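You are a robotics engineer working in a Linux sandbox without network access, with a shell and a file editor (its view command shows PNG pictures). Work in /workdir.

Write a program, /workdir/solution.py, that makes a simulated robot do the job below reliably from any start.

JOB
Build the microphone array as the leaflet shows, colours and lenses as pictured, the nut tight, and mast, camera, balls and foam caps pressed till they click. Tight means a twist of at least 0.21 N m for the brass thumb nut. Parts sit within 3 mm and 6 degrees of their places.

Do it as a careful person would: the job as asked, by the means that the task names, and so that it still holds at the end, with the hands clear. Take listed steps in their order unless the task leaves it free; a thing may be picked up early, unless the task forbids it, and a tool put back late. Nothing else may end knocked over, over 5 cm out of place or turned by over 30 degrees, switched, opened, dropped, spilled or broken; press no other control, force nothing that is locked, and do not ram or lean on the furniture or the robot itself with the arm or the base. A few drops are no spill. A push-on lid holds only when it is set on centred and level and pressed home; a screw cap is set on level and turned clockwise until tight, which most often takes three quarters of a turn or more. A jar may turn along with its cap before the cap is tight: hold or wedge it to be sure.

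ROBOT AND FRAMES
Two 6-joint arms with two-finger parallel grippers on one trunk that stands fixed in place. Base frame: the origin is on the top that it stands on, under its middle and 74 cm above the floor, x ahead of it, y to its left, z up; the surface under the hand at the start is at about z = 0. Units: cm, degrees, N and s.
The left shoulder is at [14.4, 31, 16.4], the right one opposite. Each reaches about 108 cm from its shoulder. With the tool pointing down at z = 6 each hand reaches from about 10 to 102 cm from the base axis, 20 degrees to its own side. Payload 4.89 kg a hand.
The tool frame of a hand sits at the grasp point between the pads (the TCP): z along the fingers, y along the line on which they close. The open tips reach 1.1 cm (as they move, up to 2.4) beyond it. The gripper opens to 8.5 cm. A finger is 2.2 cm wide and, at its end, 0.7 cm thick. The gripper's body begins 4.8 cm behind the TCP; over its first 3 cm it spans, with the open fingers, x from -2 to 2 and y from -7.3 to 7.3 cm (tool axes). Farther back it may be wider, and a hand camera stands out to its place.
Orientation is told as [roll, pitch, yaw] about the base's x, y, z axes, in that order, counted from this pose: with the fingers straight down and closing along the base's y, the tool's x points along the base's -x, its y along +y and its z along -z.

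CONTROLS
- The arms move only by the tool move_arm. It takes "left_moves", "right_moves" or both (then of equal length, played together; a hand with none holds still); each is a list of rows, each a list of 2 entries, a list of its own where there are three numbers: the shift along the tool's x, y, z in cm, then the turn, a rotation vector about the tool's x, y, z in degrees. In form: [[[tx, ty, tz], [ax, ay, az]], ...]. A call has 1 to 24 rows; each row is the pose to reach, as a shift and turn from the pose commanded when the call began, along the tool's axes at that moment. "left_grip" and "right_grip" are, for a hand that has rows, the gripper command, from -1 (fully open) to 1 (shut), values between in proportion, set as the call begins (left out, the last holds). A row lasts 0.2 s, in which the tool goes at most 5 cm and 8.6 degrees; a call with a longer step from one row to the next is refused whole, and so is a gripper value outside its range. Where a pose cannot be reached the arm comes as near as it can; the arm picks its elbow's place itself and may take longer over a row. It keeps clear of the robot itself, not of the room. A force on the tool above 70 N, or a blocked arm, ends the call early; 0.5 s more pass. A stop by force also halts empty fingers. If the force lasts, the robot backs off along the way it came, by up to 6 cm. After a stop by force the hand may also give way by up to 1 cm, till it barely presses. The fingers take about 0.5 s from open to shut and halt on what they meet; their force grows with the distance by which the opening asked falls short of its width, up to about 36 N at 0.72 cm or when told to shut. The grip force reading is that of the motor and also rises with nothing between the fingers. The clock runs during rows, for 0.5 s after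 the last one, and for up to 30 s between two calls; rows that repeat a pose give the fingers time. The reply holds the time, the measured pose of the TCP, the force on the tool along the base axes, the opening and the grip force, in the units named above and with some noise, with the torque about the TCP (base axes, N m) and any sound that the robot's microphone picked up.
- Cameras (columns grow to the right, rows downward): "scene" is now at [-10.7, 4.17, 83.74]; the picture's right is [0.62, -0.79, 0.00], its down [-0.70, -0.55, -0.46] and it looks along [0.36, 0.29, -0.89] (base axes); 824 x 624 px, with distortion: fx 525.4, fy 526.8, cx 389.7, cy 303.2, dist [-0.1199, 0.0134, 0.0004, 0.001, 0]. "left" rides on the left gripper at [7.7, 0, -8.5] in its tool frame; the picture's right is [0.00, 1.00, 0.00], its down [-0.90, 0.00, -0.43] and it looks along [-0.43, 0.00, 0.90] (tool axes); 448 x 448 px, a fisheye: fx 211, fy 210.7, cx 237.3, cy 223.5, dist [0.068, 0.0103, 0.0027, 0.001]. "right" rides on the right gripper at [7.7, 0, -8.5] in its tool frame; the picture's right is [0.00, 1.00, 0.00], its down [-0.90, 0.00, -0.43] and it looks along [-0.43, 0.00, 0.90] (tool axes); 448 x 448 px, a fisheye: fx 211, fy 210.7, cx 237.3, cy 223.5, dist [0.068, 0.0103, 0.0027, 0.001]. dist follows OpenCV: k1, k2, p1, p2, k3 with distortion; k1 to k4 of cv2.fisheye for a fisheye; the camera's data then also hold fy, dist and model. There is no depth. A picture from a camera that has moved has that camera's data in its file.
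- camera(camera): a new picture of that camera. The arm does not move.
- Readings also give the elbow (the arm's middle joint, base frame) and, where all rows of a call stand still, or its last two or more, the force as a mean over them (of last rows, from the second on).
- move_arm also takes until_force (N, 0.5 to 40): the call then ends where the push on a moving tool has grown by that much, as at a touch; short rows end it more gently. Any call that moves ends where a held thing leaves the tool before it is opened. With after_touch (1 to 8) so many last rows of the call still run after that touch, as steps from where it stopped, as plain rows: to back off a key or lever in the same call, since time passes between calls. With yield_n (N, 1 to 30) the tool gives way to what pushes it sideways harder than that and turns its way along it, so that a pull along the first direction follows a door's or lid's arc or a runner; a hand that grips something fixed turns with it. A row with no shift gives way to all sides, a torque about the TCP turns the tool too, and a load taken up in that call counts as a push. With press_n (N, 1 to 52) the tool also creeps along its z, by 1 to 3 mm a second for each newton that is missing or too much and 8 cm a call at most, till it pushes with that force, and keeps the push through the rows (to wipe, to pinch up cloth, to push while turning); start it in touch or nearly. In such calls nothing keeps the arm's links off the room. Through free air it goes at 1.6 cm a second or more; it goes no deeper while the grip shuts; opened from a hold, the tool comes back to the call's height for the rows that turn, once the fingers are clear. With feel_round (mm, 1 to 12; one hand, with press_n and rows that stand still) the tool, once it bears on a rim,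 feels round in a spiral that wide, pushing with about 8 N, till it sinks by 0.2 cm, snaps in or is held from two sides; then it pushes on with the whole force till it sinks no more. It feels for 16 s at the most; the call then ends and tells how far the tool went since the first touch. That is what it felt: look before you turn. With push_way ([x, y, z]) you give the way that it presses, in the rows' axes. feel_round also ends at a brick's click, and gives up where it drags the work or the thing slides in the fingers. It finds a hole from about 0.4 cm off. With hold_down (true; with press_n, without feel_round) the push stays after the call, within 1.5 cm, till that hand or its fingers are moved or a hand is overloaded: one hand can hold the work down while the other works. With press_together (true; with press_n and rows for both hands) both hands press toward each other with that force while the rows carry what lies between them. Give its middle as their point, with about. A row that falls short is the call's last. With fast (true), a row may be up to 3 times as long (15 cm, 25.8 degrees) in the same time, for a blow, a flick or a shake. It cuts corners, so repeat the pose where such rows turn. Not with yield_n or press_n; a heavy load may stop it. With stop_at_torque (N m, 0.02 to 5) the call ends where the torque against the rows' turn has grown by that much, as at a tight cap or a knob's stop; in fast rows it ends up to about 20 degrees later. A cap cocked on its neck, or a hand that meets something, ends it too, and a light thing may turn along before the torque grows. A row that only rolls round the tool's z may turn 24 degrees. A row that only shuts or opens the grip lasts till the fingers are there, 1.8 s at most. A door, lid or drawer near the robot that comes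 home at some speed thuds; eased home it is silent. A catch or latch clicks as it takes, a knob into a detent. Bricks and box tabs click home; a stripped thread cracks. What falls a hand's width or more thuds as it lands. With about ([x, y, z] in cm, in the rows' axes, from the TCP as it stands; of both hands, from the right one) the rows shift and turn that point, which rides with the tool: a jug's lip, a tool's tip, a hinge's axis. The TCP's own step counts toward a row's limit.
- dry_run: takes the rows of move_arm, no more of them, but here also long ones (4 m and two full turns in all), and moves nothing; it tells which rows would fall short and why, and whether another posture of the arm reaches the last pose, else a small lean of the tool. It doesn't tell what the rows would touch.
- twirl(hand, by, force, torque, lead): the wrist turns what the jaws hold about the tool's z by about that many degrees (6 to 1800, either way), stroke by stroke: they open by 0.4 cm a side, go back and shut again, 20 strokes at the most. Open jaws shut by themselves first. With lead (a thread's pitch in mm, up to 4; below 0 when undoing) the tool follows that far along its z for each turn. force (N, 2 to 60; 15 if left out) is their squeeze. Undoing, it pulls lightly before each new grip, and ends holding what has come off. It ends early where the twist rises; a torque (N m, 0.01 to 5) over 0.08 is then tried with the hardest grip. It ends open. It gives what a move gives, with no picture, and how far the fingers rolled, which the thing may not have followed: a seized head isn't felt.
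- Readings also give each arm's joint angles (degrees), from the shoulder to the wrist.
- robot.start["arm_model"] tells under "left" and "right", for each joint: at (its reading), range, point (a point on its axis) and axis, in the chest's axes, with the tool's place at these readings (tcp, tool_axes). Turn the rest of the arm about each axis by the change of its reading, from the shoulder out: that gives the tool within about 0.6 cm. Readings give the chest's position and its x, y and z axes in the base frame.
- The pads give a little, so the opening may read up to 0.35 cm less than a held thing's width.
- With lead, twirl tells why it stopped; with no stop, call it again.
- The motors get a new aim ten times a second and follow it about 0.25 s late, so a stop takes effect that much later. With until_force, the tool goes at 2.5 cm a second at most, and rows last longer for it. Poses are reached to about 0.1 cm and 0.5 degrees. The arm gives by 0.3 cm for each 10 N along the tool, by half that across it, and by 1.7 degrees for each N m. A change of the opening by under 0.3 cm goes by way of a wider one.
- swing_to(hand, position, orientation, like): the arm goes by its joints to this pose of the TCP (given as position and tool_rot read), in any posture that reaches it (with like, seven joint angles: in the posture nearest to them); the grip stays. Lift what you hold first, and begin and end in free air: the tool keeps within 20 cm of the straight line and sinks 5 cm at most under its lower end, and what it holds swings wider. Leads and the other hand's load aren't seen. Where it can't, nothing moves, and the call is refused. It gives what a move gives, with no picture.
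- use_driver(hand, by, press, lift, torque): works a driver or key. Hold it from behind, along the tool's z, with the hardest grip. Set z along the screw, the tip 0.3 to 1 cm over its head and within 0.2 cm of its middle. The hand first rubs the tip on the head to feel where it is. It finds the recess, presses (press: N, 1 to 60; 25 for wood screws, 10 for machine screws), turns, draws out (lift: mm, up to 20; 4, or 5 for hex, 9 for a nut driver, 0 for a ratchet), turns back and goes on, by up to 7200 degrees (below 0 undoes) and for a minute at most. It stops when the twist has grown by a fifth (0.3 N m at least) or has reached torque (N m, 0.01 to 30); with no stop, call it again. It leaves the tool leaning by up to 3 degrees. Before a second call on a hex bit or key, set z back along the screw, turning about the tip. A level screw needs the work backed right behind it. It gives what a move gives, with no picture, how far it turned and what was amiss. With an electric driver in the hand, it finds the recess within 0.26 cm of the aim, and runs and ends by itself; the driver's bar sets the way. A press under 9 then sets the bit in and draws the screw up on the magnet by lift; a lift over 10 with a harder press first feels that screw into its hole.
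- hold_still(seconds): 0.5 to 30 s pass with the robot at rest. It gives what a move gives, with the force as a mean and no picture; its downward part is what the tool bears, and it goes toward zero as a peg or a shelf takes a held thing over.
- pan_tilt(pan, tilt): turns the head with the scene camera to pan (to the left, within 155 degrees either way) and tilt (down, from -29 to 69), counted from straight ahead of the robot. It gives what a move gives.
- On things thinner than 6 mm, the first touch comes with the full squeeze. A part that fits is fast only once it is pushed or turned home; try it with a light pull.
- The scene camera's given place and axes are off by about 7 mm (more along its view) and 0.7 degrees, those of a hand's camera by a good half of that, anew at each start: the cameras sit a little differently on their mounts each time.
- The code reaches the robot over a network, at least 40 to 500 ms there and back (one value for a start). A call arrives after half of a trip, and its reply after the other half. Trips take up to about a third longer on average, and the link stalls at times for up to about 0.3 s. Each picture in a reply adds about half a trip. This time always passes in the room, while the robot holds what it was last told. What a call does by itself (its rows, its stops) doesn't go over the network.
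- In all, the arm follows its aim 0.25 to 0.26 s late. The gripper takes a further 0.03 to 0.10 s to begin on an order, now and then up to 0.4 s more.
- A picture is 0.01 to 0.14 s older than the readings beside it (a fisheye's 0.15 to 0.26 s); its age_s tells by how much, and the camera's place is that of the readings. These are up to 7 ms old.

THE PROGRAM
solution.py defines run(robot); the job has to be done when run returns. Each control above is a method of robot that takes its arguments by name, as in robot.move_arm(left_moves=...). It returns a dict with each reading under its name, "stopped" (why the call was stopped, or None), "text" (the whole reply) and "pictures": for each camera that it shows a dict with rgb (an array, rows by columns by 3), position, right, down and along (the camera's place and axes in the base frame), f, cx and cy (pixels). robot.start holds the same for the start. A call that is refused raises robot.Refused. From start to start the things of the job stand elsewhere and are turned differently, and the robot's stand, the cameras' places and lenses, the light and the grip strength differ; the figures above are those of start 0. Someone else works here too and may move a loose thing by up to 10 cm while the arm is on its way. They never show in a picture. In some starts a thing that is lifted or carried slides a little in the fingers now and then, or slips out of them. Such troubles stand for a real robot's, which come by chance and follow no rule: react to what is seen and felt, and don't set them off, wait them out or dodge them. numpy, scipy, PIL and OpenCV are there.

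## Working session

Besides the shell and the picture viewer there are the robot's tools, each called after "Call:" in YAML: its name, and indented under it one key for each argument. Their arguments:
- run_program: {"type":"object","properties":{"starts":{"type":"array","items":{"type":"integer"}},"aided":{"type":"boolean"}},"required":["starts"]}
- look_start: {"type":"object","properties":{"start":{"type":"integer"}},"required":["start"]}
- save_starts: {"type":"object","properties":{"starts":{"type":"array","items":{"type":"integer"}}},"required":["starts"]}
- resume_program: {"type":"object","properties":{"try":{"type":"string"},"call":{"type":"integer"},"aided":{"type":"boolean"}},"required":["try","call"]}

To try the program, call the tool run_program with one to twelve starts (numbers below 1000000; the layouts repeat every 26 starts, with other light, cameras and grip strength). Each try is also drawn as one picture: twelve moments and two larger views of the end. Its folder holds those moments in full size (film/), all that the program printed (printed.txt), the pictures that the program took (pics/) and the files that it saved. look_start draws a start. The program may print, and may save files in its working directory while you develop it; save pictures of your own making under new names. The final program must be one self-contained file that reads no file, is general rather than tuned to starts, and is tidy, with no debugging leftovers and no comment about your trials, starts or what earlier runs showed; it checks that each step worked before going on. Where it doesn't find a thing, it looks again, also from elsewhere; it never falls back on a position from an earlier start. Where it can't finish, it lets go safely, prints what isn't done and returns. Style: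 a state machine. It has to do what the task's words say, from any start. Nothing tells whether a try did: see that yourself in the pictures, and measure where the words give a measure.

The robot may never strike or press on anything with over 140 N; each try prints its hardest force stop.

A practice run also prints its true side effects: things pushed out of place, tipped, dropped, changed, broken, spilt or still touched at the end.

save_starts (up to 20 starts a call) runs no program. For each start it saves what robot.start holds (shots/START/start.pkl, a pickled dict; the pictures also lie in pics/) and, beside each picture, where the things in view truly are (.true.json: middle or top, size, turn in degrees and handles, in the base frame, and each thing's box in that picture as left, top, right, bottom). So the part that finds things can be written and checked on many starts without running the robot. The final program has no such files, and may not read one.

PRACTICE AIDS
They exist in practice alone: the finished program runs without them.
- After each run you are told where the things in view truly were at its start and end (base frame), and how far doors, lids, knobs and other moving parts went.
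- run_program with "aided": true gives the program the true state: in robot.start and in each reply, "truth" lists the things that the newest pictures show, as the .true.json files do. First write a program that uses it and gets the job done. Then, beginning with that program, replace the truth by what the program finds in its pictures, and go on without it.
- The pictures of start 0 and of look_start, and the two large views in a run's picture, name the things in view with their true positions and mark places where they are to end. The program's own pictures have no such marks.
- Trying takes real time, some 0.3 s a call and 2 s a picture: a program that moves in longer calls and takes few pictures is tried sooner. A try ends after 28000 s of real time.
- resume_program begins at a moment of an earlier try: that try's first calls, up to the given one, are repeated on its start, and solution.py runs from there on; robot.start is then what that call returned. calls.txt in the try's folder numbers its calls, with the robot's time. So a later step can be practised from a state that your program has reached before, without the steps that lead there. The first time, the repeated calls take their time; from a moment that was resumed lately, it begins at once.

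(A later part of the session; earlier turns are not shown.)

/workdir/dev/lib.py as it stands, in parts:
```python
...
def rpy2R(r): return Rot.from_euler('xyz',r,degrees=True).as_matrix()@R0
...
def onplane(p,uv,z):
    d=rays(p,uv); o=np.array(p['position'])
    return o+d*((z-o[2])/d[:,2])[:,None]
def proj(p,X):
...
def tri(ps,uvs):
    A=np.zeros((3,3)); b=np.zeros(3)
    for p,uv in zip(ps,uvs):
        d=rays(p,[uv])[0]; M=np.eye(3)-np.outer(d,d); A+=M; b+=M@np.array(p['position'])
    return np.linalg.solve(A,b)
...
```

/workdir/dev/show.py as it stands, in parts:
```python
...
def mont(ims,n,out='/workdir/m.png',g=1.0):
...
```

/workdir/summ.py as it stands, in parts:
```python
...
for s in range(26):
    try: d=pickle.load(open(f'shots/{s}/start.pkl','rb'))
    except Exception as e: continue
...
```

View /workdir/m.png

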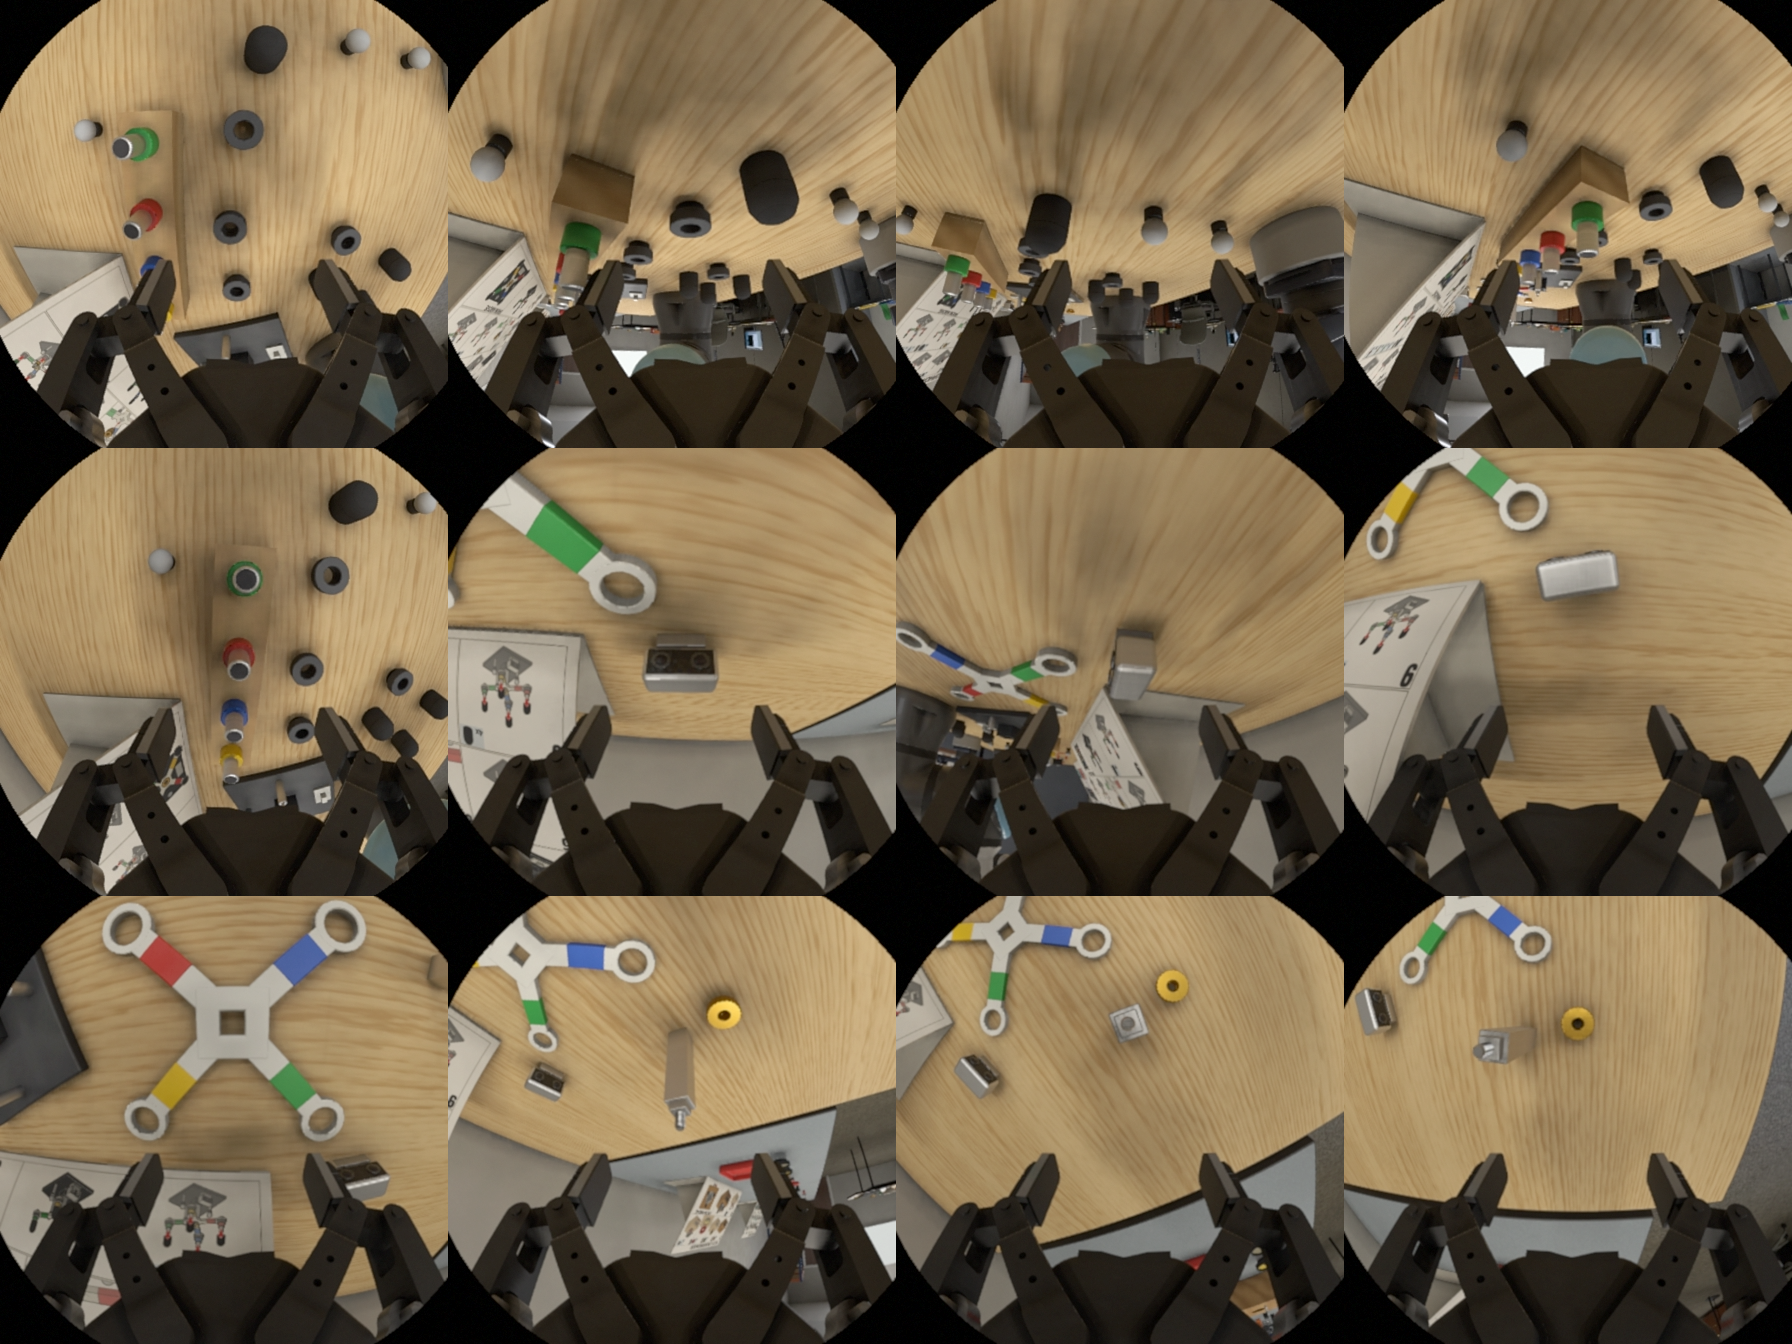

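```bash
cd /workdir; python3 -c "
from dev.show import *
log=pickle.load(open('runs/005_start0/log.pkl','rb'))
def crop(i,x,y,r,s=None):
    im=log[i][2]['rgb']; im=cv2.getRectSubPix(im,(2*r,2*r),(x,y)); return cv2.resize(im,(448,448),interpolation=cv2.INTER_CUBIC)[::-1,::-1]
mont([log[21][2]['rgb'],log[22][2]['rgb'],crop(21,237,130,100),crop(22,237,130,100),crop(6,242,218,32),crop(6,322,187,48),crop(6,42,160,32),crop(6,128,265,48),crop(14,232,215,48),crop(15,236,215,48),crop(18,232,180,60),crop(18,276,118,30)],4,g=0.7)
"
```

```text
(no output)
```

View /workdir/m.png

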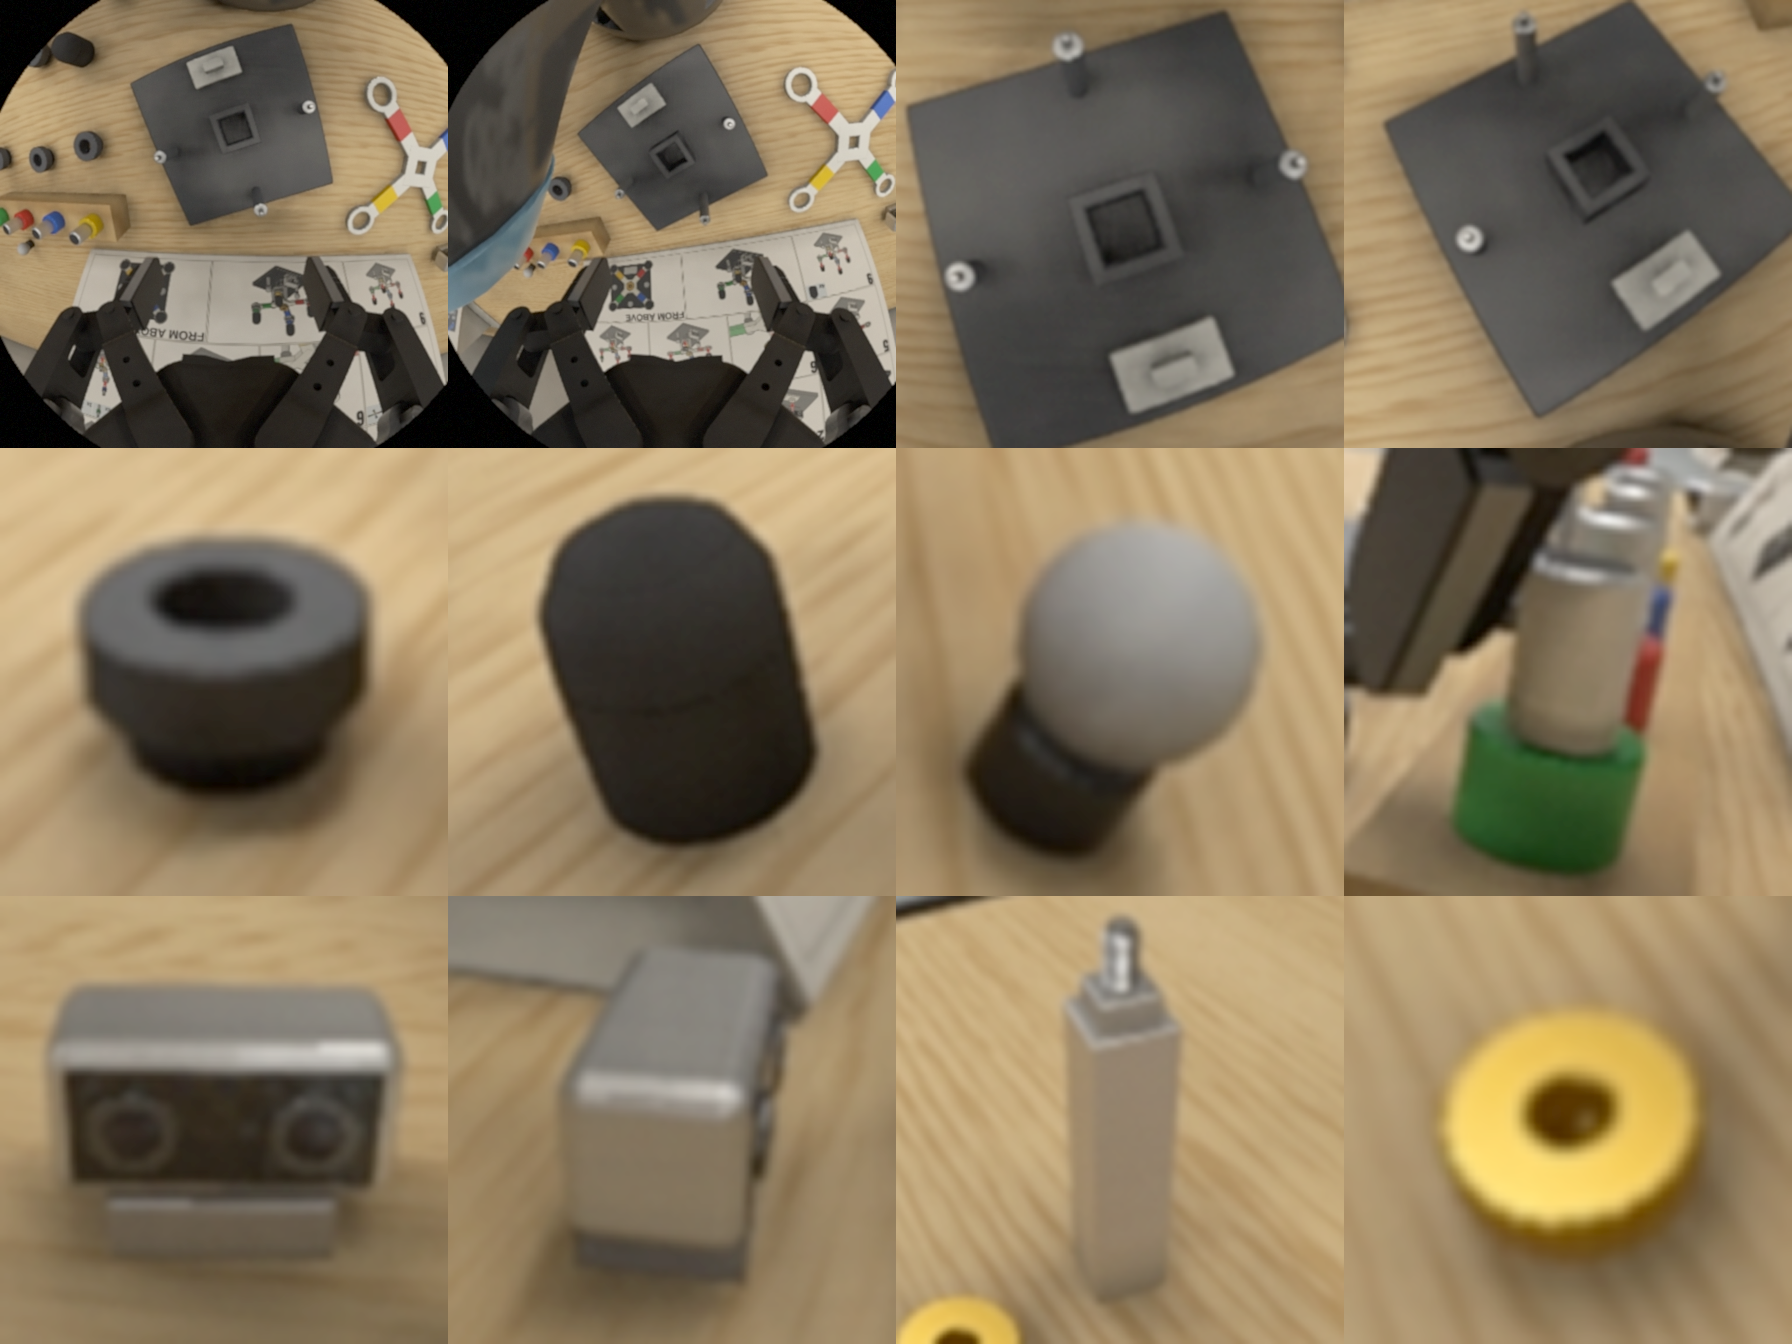

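```bash
cd /workdir; cat > dev/cal0.py <<'E'
from dev.show import *
from scipy.optimize import least_squares
def corrected(p,x):
    M=np.stack([p['right'],p['down'],p['along']],1)
    U,_,Vt=np.linalg.svd(M); M=U@Vt
    q=dict(p); q['position']=np.array(p['position'])+M@x[:3]
    M=M@Rot.from_rotvec(x[3:6]).as_matrix()
    q['right'],q['down'],q['along']=M.T
    if len(x)>7: q['f']=p['f']*(1+x[7]); q['fy']=p['fy']*(1+x[7])
    return q
def free_mask():
    m=np.zeros((448,448),np.uint8); cv2.circle(m,(237,223),235,1,-1); m[250:]=0; return m
def ortho(p,box,S=10,z=0):
    xs=np.arange(box[0],box[1],1/S); ys=np.arange(box[2],box[3],1/S)
    X=np.stack(np.broadcast_arrays(xs[:,None],ys[None,:],z),-1)
    uv=proj(p,X).astype(np.float32)
    im=cv2.remap(p['rgb'],uv[...,0],uv[...,1],cv2.INTER_CUBIC)
    m=cv2.remap(free_mask(),uv[...,0],uv[...,1],cv2.INTER_NEAREST)
    return im,m
def matches(ps,x,box,S=10,W=24,R=14):
    qs=[corrected(p,x) for p in ps]
    os_=[ortho(q,box,S) for q in qs]
    G=[]
    for im,m in os_:
        f=im.astype(np.float32); g=np.log(f[...,2]+f[...,1]+10); g=cv2.GaussianBlur(g,(0,0),1)-cv2.GaussianBlur(g,(0,0),6)
        wood=(f[...,0]>f[...,2]*1.2)&(f[...,1]>f[...,2]*1.1)&(f[...,0]>60)&(m>0)
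        G.append((g,cv2.erode(wood.astype(np.uint8),np.ones((2*W+9,2*W+9),np.uint8),borderValue=0)))
    out=[]
    for i in range(len(ps)):
        for j in range(i+1,len(ps)):
            ok=G[i][1]&G[j][1]
            for a in range(W+R,ok.shape[0]-W-R,W):
                for b in range(W+R,ok.shape[1]-W-R,W):
                    if not ok[a,b]: continue
                    c=cv2.matchTemplate(G[j][0][a-W-R:a+W+R+1,b-W-R:b+W+R+1],G[i][0][a-W:a+W+1,b-W:b+W+1],cv2.TM_CCOEFF_NORMED)
                    _,mx,_,(u,v)=cv2.minMaxLoc(c)
                    if mx<0.6 or min(u,v)<1 or max(u,v)>2*R-1: continue
                    H=-np.array([[c[v+1,u]+c[v-1,u]-2*mx,(c[v+1,u+1]+c[v-1,u-1]-c[v+1,u-1]-c[v-1,u+1])/4],[0,c[v,u+1]+c[v,u-1]-2*mx]]); H[1,0]=H[0,1]
                    if np.linalg.det(H)<=0: continue
                    d=np.linalg.solve(H,[(c[v+1,u]-c[v-1,u])/2,(c[v,u+1]-c[v,u-1])/2])
                    if abs(d).max()>1.5: continue
                    A=np.array([box[0]+a/S,box[2]+b/S,0]); B=A+np.r_[(np.array([v,u])-R+d)/S,0]
                    out.append((i,j,proj(qs[i],A),proj(qs[j],B),np.linalg.cholesky(H/np.trace(H)).T,mx))
    return out
def solve(ps,ms,x0):
    I=np.array([m[0] for m in ms]); J=np.array([m[1] for m in ms]); A=np.array([m[2] for m in ms]); B=np.array([m[3] for m in ms]); Wt=np.array([m[4] for m in ms])
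    def res(x):
        PA=np.zeros((len(ms),3)); PB=PA.copy()
        for k,p in enumerate(ps):
            q=corrected(p,x); z=x[6] if len(x)>6 else 0
            if (I==k).any(): PA[I==k]=onplane(q,A[I==k],z)
            if (J==k).any(): PB[J==k]=onplane(q,B[J==k],z)
        return np.einsum('nij,nj->ni',Wt,(PA-PB)[:,:2]).ravel()
    r=least_squares(res,x0,loss='cauchy',f_scale=0.03)
    e=r.fun.reshape(-1,2)
    return r.x,e,I,J
if __name__=='__main__':
    np.set_printoptions(precision=3,suppress=True,linewidth=200)
    log=pickle.load(open('runs/005_start0/log.pkl','rb'))
    for idx,box in (([0,1,2,3,4,5,9],[5,55,-25,25]),([10,11,12,13,16,19,20],[0,45,50,95])):
        ps=[log[i][2] for i in idx]; x=np.zeros(6)
        for it in range(3):
            ms=matches(ps,x,box,R=14 if it<1 else 5); x,e,I,J=solve(ps,ms,x)
            print(len(ms),x[:3],np.degrees(x[3:]),np.median(abs(e),0))
        for n in (7,8):
            x2,e2,_,_=solve(ps,ms,np.r_[x,np.zeros(n-6)]); print(x2[:3],np.degrees(x2[3:6]),x2[6:],np.median(abs(e2),0))
        for i in range(len(ps)): print([ (int(((I==i)&(J==j)).sum()), round(float(np.median(e[(I==i)&(J==j),0])),3)) for j in range(len(ps)) if ((I==i)&(J==j)).sum()>3])
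        np.save(f'dev/x0_{log[idx[0]][1]}.npy',x)
E
time python3 -m dev.cal0
```

```text
1258 [-0.477 -0.076 -0.441] [-0.421 -0.226  0.667] [0.049 0.009]
1397 [-0.466 -0.081 -0.447] [-0.428 -0.236  0.646] [0.044 0.009]
1412 [-0.468 -0.086 -0.445] [-0.432 -0.233  0.649] [0.045 0.009]
[-0.459 -5.016 10.237] [-0.207 -0.133  0.274] [-11.688] [0.028 0.01 ]
[-0.46  -5.046 10.294] [-0.199 -0.133  0.276] [-11.759   0.   ] [0.028 0.01 ]
[(99, -0.009), (120, 0.057), (125, -0.044), (118, 0.018), (26, 0.007), (34, 0.102)]
[(76, 0.05), (97, -0.063), (75, 0.025), (11, 0.013), (14, 0.123)]
[(107, -0.083), (166, -0.024), (38, -0.007), (38, 0.08)]
[(108, 0.071), (25, -0.043), (29, 0.144)]
[(38, -0.008), (37, 0.094)]
[(31, 0.147)]
[]
963 [ 0.368  0.06  -0.19 ] [-0.635 -0.35   0.495] [0.038 0.025]
884 [ 0.347  0.049 -0.191] [-0.654 -0.321  0.521] [0.035 0.022]
882 [ 0.344  0.047 -0.191] [-0.658 -0.317  0.526] [0.035 0.022]
[ 0.333 -1.098  2.193] [-0.671 -0.278  0.522] [-2.669] [0.034 0.021]
[ 0.352  0.179 -0.886] [-0.671 -0.302  0.323] [0.54  0.011] [0.033 0.021]
[(77, -0.055), (66, -0.015), (72, -0.031), (12, 0.055), (59, -0.022), (59, -0.008)]
[(39, 0.038), (33, 0.011), (46, 0.039), (37, 0.053)]
[(94, -0.013), (10, -0.008), (44, 0.018), (71, 0.06)]
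[(9, 0.049), (34, 0.023), (50, 0.024)]
[(4, -0.031), (14, -0.001)]
[(49, -0.004)]
[]
real	0m19.122s
user	0m24.756s
sys	0m1.182s
```

```bash
cd /workdir; cat > dev/arm.py <<'E'
class Arm:
    def __init__(s,robot,hand):
        s.r=robot; s.h=hand; s.last=robot.start; s.sync()
    def sync(s): s.p,s.R=s.pose()
    def pose(s):
        return np.array(s.last[s.h+'_position'],float), rpy2R(s.last[s.h+'_tool_rot'])
    def err(s):
        p,R=s.pose(); return (p-s.p).round(2), Rot.from_matrix(R@s.R.T).as_rotvec(degrees=True).round(2)
    def row(s,p,R):
        return [(s.R.T@(np.array(p,float)-s.p)).tolist(),Rot.from_matrix(s.R.T@R).as_rotvec(degrees=True).tolist()]
    def rows(s,p,R,step=4.5,turn=8.0):
        d,rv=map(np.array,s.row(p,R))
        n=max(1,int(np.ceil(max(np.linalg.norm(d)/step,np.linalg.norm(rv)/turn))))
        return [[(d*(i+1)/n).tolist(),(rv*(i+1)/n).tolist()] for i in range(n)]
    def move(s,rows,grip=None,**k):
        k[s.h+'_moves']=rows
        if grip is not None: k[s.h+'_grip']=grip
        s.last=s.r.move_arm(**k)
        s.p=s.p+s.R@np.array(rows[-1][0]); s.R=s.R@Rot.from_rotvec(rows[-1][1],degrees=True).as_matrix()
        if s.last['stopped'] or 'press_n' in k: s.sync()
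        return s.last
    def goto(s,p,R=None,grip=None,step=4.5,still=0,**k):
        if R is None: R=s.R
        while True:
            rows=s.rows(p,R,step); rows+=[rows[-1]]*still
            s.move(rows[:24],grip,**k)
            if len(rows)<=24 or s.last['stopped']: break
        return s.last
    def grip(s,g): return s.move([[[0,0,0],[0,0,0]]],g)
    def pic(s,cam=None):
        r=s.r.camera(camera=cam or s.h)
        return r['pictures'][cam or s.h]
    def say(s,tag=''):
        l=s.last; h=s.h
        extra=[x for x in l['text'].split('\n') if not x.startswith(('left_','right_','chest','head','t:','left joints','right joints','pictures','truth'))]
        print(tag,'t',l['t'],l[h+'_position'],l[h+'_tool_rot'],'F',l[h+'_contact_force'],'M',l[h+'_moment'],'w',l[h+'_grip_width'],l[h+'_finger_force'],'stop',l['stopped'],extra)
E
cat > dev/e3.py <<'E'
def run(robot):
    L=Arm(robot,'left'); A=Arm(robot,'right')
    log=[]
    def snap(A,tag):
        p=A.pic(); log.append((tag,A.h,p,A.pose(),A.last[A.h+'_grip_width'])); pickle.dump(log,open('log.pkl','wb'))
    for p,y in (([38,2,22],0),([38,-4,14],0),([38,-4,8],45),([34,6,22],90),([30,-2,12],135),([22,2,22],180),([28,0,15],45),([32,-6,22],-90)):
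        r=A.goto(p,rpy2R([0,0,y])); print(A.err()); snap(A,'cal_now')
        A.last=robot.hold_still(seconds=1); print('   ',A.err()); snap(A,'cal')
    for d in ([0.05,0,0],[0.05,0,0],[0.1,0,0],[0,0.1,0],[0,0.05,0],[0,0,0.1],[-0.3,0,0]):
        A.goto(A.p+d,still=1); print(d,A.err())
    A.goto([38,0,25],rpy2R([0,0,0]))
    for y in (19,109,-71,-161):
        for z in (2.5,):
            r=robot.dry_run(left_moves=[L.row([24.4,39.7,25],rpy2R([0,0,y])),L.row([24.4,39.7,z],rpy2R([0,0,y]))]); print(y,r)
    for y in (19,109,-71,-161):
        for z in (2.5,):
            r=robot.dry_run(right_moves=[A.row([24.4,39.7,15],rpy2R([0,0,y])),A.row([24.4,39.7,z],rpy2R([0,0,y]))]); print(y,r)
    for g in (0.0,0.5,1.0,0.3,-0.5,-1):
        A.grip(g); A.say(g); snap(A,'grip')
E
cat dev/lib.py dev/arm.py dev/e3.py > solution.py
```

```text
(no output)
```

Call:
run_program:
  starts: [0]

```text
start 0: the program ran to its end; ended at 49 s after 60 calls; force stops 0; side effects: none; picture: runs/006_start0/film.png
truly, at the start (base frame, cm): array base middle [24.4, 39.7, 3.4], turned -71.0 degrees; white cross middle [26.6, 60.1, 0.4], turned 0.0 degrees; rubber mount middle [24.9, 24.9, 0.9], turned -94.0 degrees; red pencil microphone middle [31.7, 15.1, 3.7], turned -94.0 degrees; rubber mount middle [14.1, 19.1, 0.9], turned -76.0 degrees; yellow pencil microphone middle [32.4, 25.5, 3.7], turned -94.0 degrees; rubber mount middle [25.5, 17.6, 0.9], turned -100.0 degrees; green pencil microphone middle [31.3, 9.9, 3.7], turned -94.0 degrees; rubber mount middle [24.4, 9.4, 0.9], turned -83.0 degrees; blue pencil microphone middle [32.0, 20.3, 3.7], turned -94.0 degrees; square mast middle [21.1, 75.5, 5.3], turned -101.0 degrees; brass thumb nut middle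 [16.0, 74.3, 0.8], turned -106.0 degrees; stereo camera middle [38.3, 70.4, 1.7], turned -81.0 degrees; round foam cap middle [8.8, 28.8, 1.9], turned -72.0 degrees; round foam cap middle [15.4, 24.5, 1.9], turned -73.0 degrees; round foam cap middle [6.6, 22.5, 1.9], turned -65.0 degrees
truly, at the end (base frame, cm): array base middle [24.4, 39.7, 3.4], turned -71.0 degrees; white cross middle [26.6, 60.1, 0.4], turned 0.0 degrees; rubber mount middle [24.9, 24.9, 0.9], turned -94.0 degrees; red pencil microphone middle [31.7, 15.1, 3.7], turned -94.0 degrees; rubber mount middle [14.1, 19.1, 0.9], turned -76.0 degrees; yellow pencil microphone middle [32.4, 25.5, 3.7], turned -94.0 degrees; rubber mount middle [25.5, 17.6, 0.9], turned -100.0 degrees; green pencil microphone middle [31.3, 9.9, 3.7], turned -94.0 degrees; rubber mount middle [24.4, 9.4, 0.9], turned -83.0 degrees; blue pencil microphone middle [32.0, 20.3, 3.7], turned -94.0 degrees; square mast middle [21.1, 75.5, 5.3], turned -101.0 degrees; brass thumb nut middle [16.0, 74.3, 0.8], turned -106.0 degrees; stereo camera middle [38.3, 70.4, 1.7], turned -81.0 degrees; round foam cap middle [8.8, 28.8, 1.9], turned -72.0 degrees; round foam cap middle [15.4, 24.5, 1.9], turned -73.0 degrees; round foam cap middle [6.6, 22.5, 1.9], turned -65.0 degrees
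t hand would fall short': 'row 1, 2 (row 1: the arm would meet the other arm; short by 11.2 cm and 5.0 degrees; no clear posture reaches the last pose from here)', 'pictures': {}}
109 {'stopped': None, 'text': 'right hand would fall short: row 1, 2 (row 1: the arm would meet the other arm; short by 13.1 cm and 33.0 degrees; no clear posture reaches the last pose from here; it does with the tool turned by [13.0, 27.0, 0.0] degrees about the base axes)', 'right hand would fall short': 'row 1, 2 (row 1: the arm would meet the other arm; short by 13.1 cm and 33.0 degrees; no clear posture reaches the last pose from here; it does with the tool turned by [13.0, 27.0, 0.0] degrees about the base axes)', 'pictures': {}}
-71 {'stopped': None, 'text': 'right hand would fall short: row 1, 2 (row 1: the arm would meet the other arm; short by 10.0 cm and 17.0 degrees; no clear posture reaches the last pose from here; it does with the tool turned by [13.0, 27.0, 0.0] degrees about the base axes)', 'right hand would fall short': 'row 1, 2 (row 1: the arm would meet the other arm; short by 10.0 cm and 17.0 degrees; no clear posture reaches the last pose from here; it does with the tool turned by [13.0, 27.0, 0.0] degrees about the base axes)', 'pictures': {}}
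-161 {'stopped': None, 'text': 'right hand would fall short: row 1, 2 (row 1: joint 6 at its end (1 is at the shoulder); short by 12.9 cm and 48.0 degrees; no clear posture reaches the last pose from here; it does with the tool turned by [7.0, 13.0, 0.0] degrees about the base axes)', 'right hand would fall short': 'row 1, 2 (row 1: joint 6 at its end (1 is at the shoulder); short by 12.9 cm and 48.0 degrees; no clear posture reaches the last pose from here; it does with the tool turned by [7.0, 13.0, 0.0] degrees about the base axes)', 'pictures': {}}
0.0 t 42.9 [38.04, 0.01, 25.0] [0.1, 0.0, 0.1] F [-0.8, 0.0, 0.1] M [0.02, 0.0, 0.0] w 4.25 0.1 stop None []
0.5 t 43.9 [38.04, 0.01, 24.99] [0.1, 0.0, 0.1] F [-0.4, -0.7, -1.3] M [0.02, 0.0, -0.02] w 2.12 0.1 stop None []
1.0 t 45.4 [38.03, 0.01, 24.99] [0.1, 0.0, 0.1] F [0.2, 0.5, -0.1] M [-0.03, -0.01, -0.01] w 0.0 26.3 stop None []
0.3 t 46.4 [38.03, 0.01, 24.99] [0.1, 0.0, 0.1] F [0.6, -0.4, -0.1] M [-0.01, -0.01, 0.01] w 3.0 0.0 stop None []
-0.5 t 47.5 [38.03, 0.01, 24.99] [0.1, 0.0, 0.0] F [-0.1, -0.1, 0.6] M [0.0, 0.0, 0.02] w 6.43 0.0 stop None []
-1 t 49.0 [38.03, 0.01, 24.98] [0.1, 0.0, 0.1] F [0.2, 0.4, 0.2] M [-0.01, -0.02, -0.03] w 8.47 0.1 stop None []
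```

```bash
cd /workdir; head -28 runs/006_start0/printed.txt | cut -c1-260; cat > dev/cal1.py <<'E'
from dev.cal0 import *
np.set_printoptions(precision=3,suppress=True,linewidth=200)
log=pickle.load(open('runs/006_start0/log.pkl','rb'))
for tag in ('cal_now','cal'):
    ps=[l[2] for l in log if l[0]==tag]; x=np.load('dev/x0_right.npy'); box=[5,55,-25,25]
    for it in range(2):
        ms=matches(ps,x,box,R=8 if it<1 else 5); x,e,I,J=solve(ps,ms,x)
        print(len(ms),x[:3],np.degrees(x[3:]),np.median(abs(e),0))
    for i in range(len(ps)): print([ (int(((I==i)&(J==j)).sum()), round(float(np.median(e[(I==i)&(J==j),0])),3)) for j in range(len(ps)) if ((I==i)&(J==j)).sum()>3])
E
python3 -m dev.cal1
```

```text
(array([ 0.01, -0.12,  0.03]), array([0.1, 0. , 0. ]))
    (array([-0.01, -0.11,  0.06]), array([0., 0., 0.]))
(array([ 0.03, -0.09, -0.04]), array([0.2, 0. , 0. ]))
    (array([ 0.03, -0.07,  0.01]), array([0., 0., 0.]))
(array([ 0.03, -0.07, -0.01]), array([-0.  ,  0.14,  0.3 ]))
    (array([ 0.04, -0.06,  0.02]), array([0.07, 0.07, 0.1 ]))
(array([ 0.01, -0.02,  0.02]), array([0. , 0.2, 0. ]))
    (array([-0.01, -0.03, -0.01]), array([-0.1,  0. ,  0. ]))
(array([-0.02, -0.07,  0.06]), array([ 0.28,  0.  , -0.  ]))
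    (array([-0.01, -0.06,  0.08]), array([ 0.14, -0.  , -0.2 ]))
(array([0.  , 0.04, 0.04]), array([ 0.1, -0.3,  0.3]))
    (array([0.  , 0.02, 0.  ]), array([ 0. , -0.1,  0.1]))
(array([-0.01,  0.02, -0.05]), array([ 0.07,  0.35, -0.  ]))
    (array([-0.01,  0.02, -0.03]), array([0.07, 0.35, 0.2 ]))
(array([ 0.06,  0.01, -0.03]), array([ 0. , -0.3, -0. ]))
    (array([ 0.05,  0.02, -0.04]), array([ 0. , -0.3,  0.2]))
[0.05, 0, 0] (array([ 0.  ,  0.02, -0.05]), array([ 0. , -0.3,  0.2]))
[0.05, 0, 0] (array([-0.05,  0.02, -0.04]), array([ 0. , -0.3,  0.2]))
[0.1, 0, 0] (array([-0.03,  0.  , -0.04]), array([ 0. , -0.3,  0.2]))
[0, 0.1, 0] (array([ 0.  ,  0.05, -0.05]), array([ 0. , -0.3,  0.2]))
[0, 0.05, 0] (array([ 0.  , -0.01, -0.05]), array([ 0. , -0.3,  0.2]))
[0, 0, 0.1] (array([-0.01,  0.01, -0.04]), array([ 0. , -0.3,  0.2]))
[-0.3, 0, 0] (array([ 0.02,  0.04, -0.05]), array([ 0. , -0.3,  0.2]))
19 {'stopped': None, 'text': "left hand would fall short: row 2 (row 2: the arm would meet the robot's body; short by 12.5 cm and 0.0 degrees; no clear posture reaches the last pose from here; it does with the tool turned by [7.0, 13.0, 0.0] degrees about the 
109 {'stopped': None, 'text': "left hand would fall short: row 2 (row 2: the arm would meet the robot's body; short by 19.0 cm and 0.0 degrees; no clear posture reaches the last pose from here; it does with the tool turned by [-5.0, 14.0, 0.0] degrees about th
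-71 {'stopped': None, 'text': "left hand would fall short: row 2 (row 2: the arm would meet the robot's body; short by 18.8 cm and 0.0 degrees; no clear posture reaches the last pose from here; it does with the tool turned by [-5.0, 14.0, 0.0] degrees about th
-161 {'stopped': None, 'text': 'left hand would fall short: row 1, 2 (row 1: joint 6 at its end (1 is at the shoulder); short by 3.0 cm and 23.0 degrees; no clear posture reaches the last pose from here; it does with the tool turned by [14.0, 5.0, 0.0] degrees
19 {'stopped': None, 'text': 'right hand would fall short: row 1, 2 (row 1: the arm would meet the other arm; short by 11.2 cm and 5.0 degrees; no clear posture reaches the last pose from here)', 'right hand would fall short': 'row 1, 2 (row 1: the arm would m
2415 [-0.337 -0.018 -0.108] [-0.019 -0.36   0.212] [0.05  0.014]
2308 [-0.334 -0.016 -0.099] [-0.009 -0.366  0.221] [0.052 0.014]
[(100, 0.043), (61, -0.018), (116, 0.243), (86, 0.029), (128, 0.021), (87, 0.011), (117, 0.007)]
[(55, -0.06), (77, 0.196), (64, -0.009), (97, -0.023), (66, -0.032), (75, -0.031)]
[(52, 0.262), (40, 0.048), (53, 0.027), (60, 0.047), (47, 0.035)]
[(101, -0.221), (105, -0.217), (89, -0.25), (162, -0.245)]
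[(76, -0.009), (47, -0.019), (92, 0.01)]
[(71, 0.015), (104, -0.006)]
[(80, -0.036)]
[]
2419 [-0.447 -0.076 -0.128] [-0.316 -0.037  0.13 ] [0.011 0.005]
2343 [-0.443 -0.076 -0.127] [-0.315 -0.044  0.132] [0.01  0.005]
[(99, 0.0), (61, 0.002), (118, -0.009), (93, -0.007), (131, 0.005), (88, 0.003), (123, -0.004)]
[(55, 0.002), (75, -0.011), (63, -0.008), (98, 0.004), (68, -0.002), (78, -0.005)]
[(50, -0.007), (39, 0.001), (51, -0.001), (65, 0.004), (49, -0.001)]
[(99, 0.008), (103, 0.008), (86, 0.019), (168, 0.0)]
[(78, 0.005), (41, 0.001), (96, -0.003)]
[(77, 0.007), (108, -0.003)]
[(83, -0.013)]
[]
```

```bash
cd /workdir; cat > dev/t1.py <<'E'
from dev.cal0 import *
np.set_printoptions(precision=2,suppress=True,linewidth=200)
log=pickle.load(open('runs/005_start0/log.pkl','rb'))
x=np.load('dev/x0_left.npy')
a=corrected(log[21][2],x); b=corrected(log[22][2],x)
def un(u,v,ox): # from flipped crop coords
    return (237+100-((u-ox)+0.5)*200/448, 130+100-(v+0.5)*200/448)
pts={'sock1':((1071,196),(1546,147)),'sock2':((1160,173),(1614,117)),'sock3':((1184,259),(1648,176)),'sock4':((1096,286),(1584,212)),
'pinback':((1068,43),(1524,19)),'pinR':((1297,161),(1718,78)),'pinL':((959,274),(1468,238)),
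'c1':((908,105),(1384,123)),'c2':((1227,12),(1632,1)),'shoe1':((1110,353),(1612,285)),'shoe2':((1215,317),(1690,232)),'shoe3':((1234,374),(1720,272)),'shoe4':((1132,414),(1648,330))}
Rb=Rot.from_euler('z',-71,degrees=True).as_matrix()
for k,(u,v) in pts.items():
    P=tri([a,b],[un(*u,896),un(*v,1344)]); print(k,P,Rb.T@(P-[24.4,39.7,0]))
ims=[]
for s in range(26):
    p=pickle.load(open(f'shots/{s}/start.pkl','rb'))['pictures']['right']
    xs=np.arange(75,-5,-0.28); ys=np.arange(45,-35,-0.28)
    X=np.stack(np.broadcast_arrays(xs[:,None],ys[None,:],0),-1)
    uv=proj(p,X).astype(np.float32)
    im=cv2.remap(p['rgb'],uv[...,0],uv[...,1],cv2.INTER_CUBIC)
    cv2.rectangle(im,(int((45-7.5)/.28),int((75-54.5)/.28)),(int((45+7.5)/.28),int((75-39.5)/.28)),(255,0,0),1)
    cv2.putText(im,str(s),(3,20),0,0.7,(255,255,0),2)
    ims.append(im)
mont(ims,7,g=0.8)
E
python3 -m dev.t1
```

```text
sock1 [25.65 41.56  3.2 ] [-1.35  1.79  3.2 ]
sock2 [26.47 38.35  2.88] [1.95 1.51 2.88]
sock3 [23.44 37.68  3.03] [ 1.59 -1.57  3.03]
sock4 [22.59 40.68  3.26] [-1.52 -1.39  3.26]
pinback [30.13 41.48  6.36] [0.18 5.99 6.36]
pinR [26.46 33.77  4.51] [6.28 0.02 4.51]
pinL [22.68 45.5   2.72] [-6.04  0.26  2.72]
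c1 [29.46 49.2   0.56] [-7.34  7.87  0.56]
c2 [34.23 34.61  0.25] [8.02 7.63 0.25]
shoe1 [19.66 40.16  0.72] [-1.98 -4.33  0.72]
shoe2 [20.93 36.14  0.76] [ 2.24 -4.44  0.76]
shoe3 [18.81 35.6   1.36] [ 2.05 -6.62  1.36]
shoe4 [17.46 39.34  1.36] [-1.92 -6.68  1.36]
```

View /workdir/m.png

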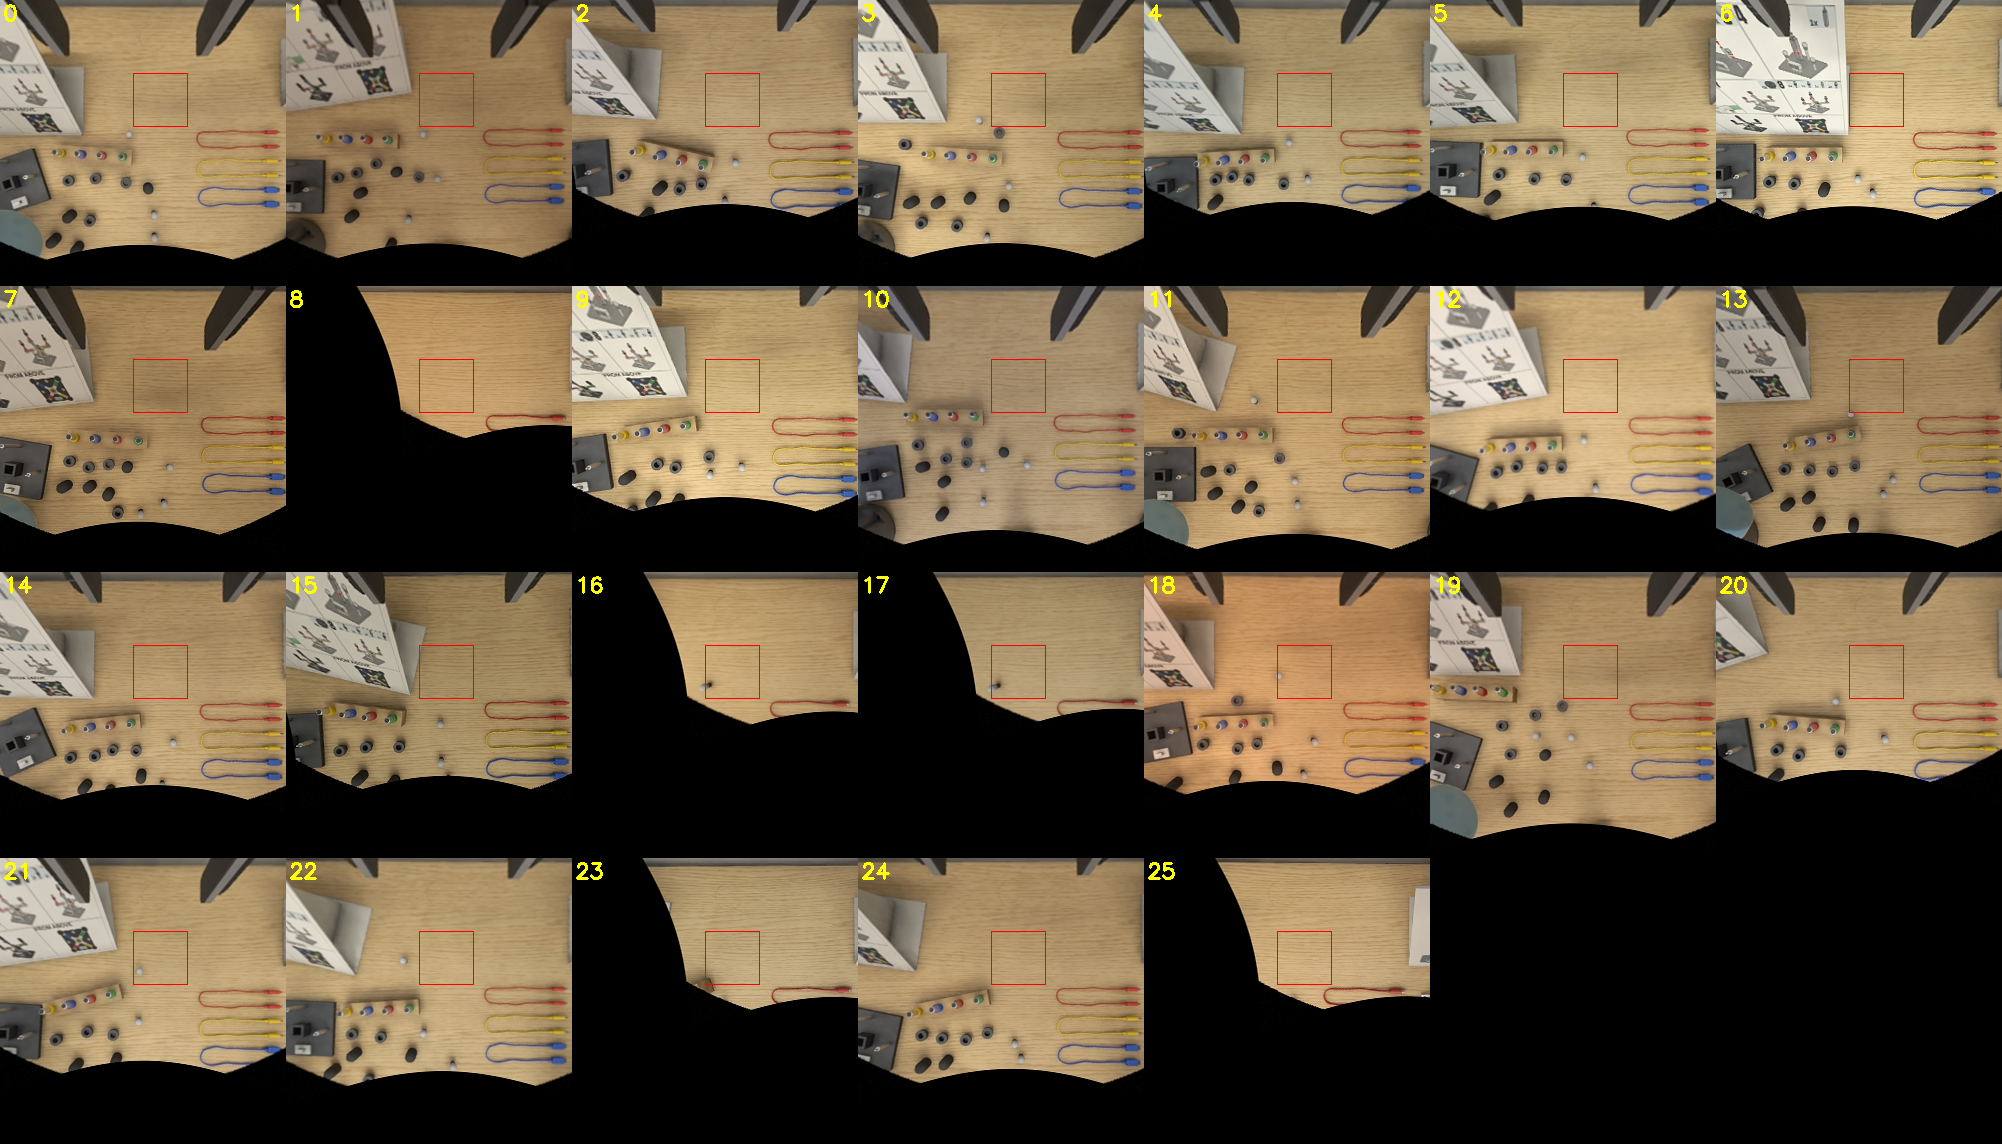

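```bash
cd /workdir; cat > dev/e4.py <<'E'
def run(robot):
    L=Arm(robot,'left'); A=Arm(robot,'right')
    log=[]
    def snap(A,tag):
        A.last=robot.hold_still(seconds=0.6)
        p=A.pic(); log.append((tag,A.h,p,A.pose(),A.last[A.h+'_grip_width'])); pickle.dump(log,open('log.pkl','wb'))
    Y=lambda y:rpy2R([0,0,y])
    for p,y in (([34,70,24],0),([30,75,16],-40),([28,64,22],-90),([28,70,18],0),([20,76,22],90),([10,84,22],160)):
        L.goto(p,Y(y)); snap(L,'cal')
    L.goto([-5,80,35],Y(120)); L.goto([-22,67,35],Y(120)); print(L.last['left_joint angles'])
    A.goto([30,15,25],Y(19)); A.goto([24.4,39.7,20],Y(19),grip=-0.1); A.say('above'); snap(A,'base')
    A.goto([24.4,39.7,8]); snap(A,'base')
    A.goto([24.4,39.7,3.8],step=1,until_force=8); A.say('down'); snap(A,'base')
    A.grip(1); A.say('grip'); snap(A,'base')
    A.goto([24.4,39.7,5],step=0.5); A.last=robot.hold_still(seconds=1); A.say('lift');  snap(A,'base')
    A.goto([24.4,39.7,14],step=2); A.say('lift');  snap(A,'base')
    A.goto([26,-2,14],Y(0),step=3); A.goto([50,-14,14],step=3); A.say('there'); snap(A,'base')
    A.goto([50,-14,4.5],step=2); A.goto([50,-14,3],step=0.3,until_force=5); A.say('set')
    A.grip(-0.1); A.goto([50,-14,16],step=2); A.grip(-1)
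    for y in (0,90,180,45,-60):
        for d,z in ((7.7,9),(0,8)):
            A.goto(np.array([50,-14,z])+d*np.array([np.cos(np.radians(y)),np.sin(np.radians(y)),0]),Y(y)); snap(A,'based')
        A.goto([50,-14,12])
    for y in (0,90):
        R=rpy2R([0,-35,y]); cam=np.array([50,-14,3])-19*R@np.array([-0.43,0,0.903]); A.goto(cam-R@np.array([7.7,0,-8.5]),R); snap(A,'based')
    A.goto([45,-14,25],Y(0))
E
cat dev/lib.py dev/arm.py dev/e4.py > solution.py
```

```text
(no output)
```

Call:
run_program:
  starts: [0]
  aided: true

```text
start 0: the program ran to its end; ended at 106 s after 91 calls; force stops 0; side effects: none; picture: runs/007_start0/film.png
truly, at the start (base frame, cm): array base middle [24.4, 39.7, 3.4], turned -71.0 degrees; white cross middle [26.6, 60.1, 0.4], turned 0.0 degrees; rubber mount middle [24.9, 24.9, 0.9], turned -94.0 degrees; red pencil microphone middle [31.7, 15.1, 3.7], turned -94.0 degrees; rubber mount middle [14.1, 19.1, 0.9], turned -76.0 degrees; yellow pencil microphone middle [32.4, 25.5, 3.7], turned -94.0 degrees; rubber mount middle [25.5, 17.6, 0.9], turned -100.0 degrees; green pencil microphone middle [31.3, 9.9, 3.7], turned -94.0 degrees; rubber mount middle [24.4, 9.4, 0.9], turned -83.0 degrees; blue pencil microphone middle [32.0, 20.3, 3.7], turned -94.0 degrees; square mast middle [21.1, 75.5, 5.3], turned -101.0 degrees; brass thumb nut middle [16.0, 74.3, 0.8], turned -106.0 degrees; stereo camera middle [38.3, 70.4, 1.7], turned -81.0 degrees; round foam cap middle [8.8, 28.8, 1.9], turned -72.0 degrees; round foam cap middle [15.4, 24.5, 1.9], turned -73.0 degrees; round foam cap middle [6.6, 22.5, 1.9], turned -65.0 degrees
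truly, at the end (base frame, cm): array base middle [24.3, 39.5, 3.4], turned -72.0 degrees; white cross middle [26.6, 60.1, 0.4], turned 0.0 degrees; rubber mount middle [24.9, 24.9, 0.9], turned -94.0 degrees; red pencil microphone middle [31.7, 15.1, 3.7], turned -94.0 degrees; rubber mount middle [14.1, 19.1, 0.9], turned -76.0 degrees; yellow pencil microphone middle [32.4, 25.5, 3.7], turned -94.0 degrees; rubber mount middle [25.5, 17.6, 0.9], turned -100.0 degrees; green pencil microphone middle [31.3, 9.9, 3.7], turned -94.0 degrees; rubber mount middle [24.4, 9.4, 0.9], turned -83.0 degrees; blue pencil microphone middle [32.0, 20.3, 3.7], turned -94.0 degrees; square mast middle [21.1, 75.5, 5.3], turned -101.0 degrees; brass thumb nut middle [16.0, 74.3, 0.8], turned -106.0 degrees; stereo camera middle [38.3, 70.4, 1.7], turned -81.0 degrees; round foam cap middle [8.8, 28.8, 1.9], turned -72.0 degrees; round foam cap middle [15.4, 24.5, 1.9], turned -73.0 degrees; round foam cap middle [6.6, 22.5, 1.9], turned -65.0 degrees
[-159.5, -19.1, 0.0, 105.1, 85.8, 89.7, -39.7]
above t 27.4 [25.42, 34.79, 20.89] [-0.4, 0.0, 18.9] F [0.3, 0.8, 0.7] M [-0.01, 0.0, 0.0] w 4.71 0.0 stop None ['right hand out of reach, approached as far as the arm can: row 5 (row 5: the arm would meet the other arm; short by 0.8 cm and 0.0 degrees)']
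down t 33.5 [25.52, 34.78, 4.95] [0.0, 0.0, 19.0] F [-0.6, 0.0, 2.8] M [0.05, 0.02, -0.01] w 4.71 0.0 stop None []
grip t 36.1 [25.74, 34.55, 4.9] [-0.2, -0.3, 18.9] F [2.2, -8.3, 3.3] M [-0.13, 0.0, -0.04] w 0.99 35.9 stop None []
lift t 40.1 [25.57, 34.69, 5.35] [-0.8, 0.0, 18.9] F [0.9, -2.5, -13.1] M [-0.42, -0.1, -0.02] w 0.99 35.7 stop None []
lift t 42.9 [25.53, 35.01, 13.34] [0.8, -0.4, 19.0] F [-0.2, 1.3, -0.5] M [0.0, 0.0, 0.02] w 0.03 28.5 stop stopped in row 5 (right hand): the held thing left the tool; the commanded pose is now the measured one ['stopped in row 5 (right hand): the held thing left the tool; the commanded pose is now the measured one']
there t 49.8 [50.02, -14.06, 13.83] [0.0, 0.1, 0.1] F [0.5, 0.3, -0.7] M [0.01, 0.0, 0.01] w 0.03 28.7 stop None []
set t 54.1 [50.1, -13.99, 2.83] [-0.1, 0.0, 0.0] F [0.6, -0.4, -0.2] M [0.03, 0.01, -0.02] w 0.03 28.9 stop None []
```

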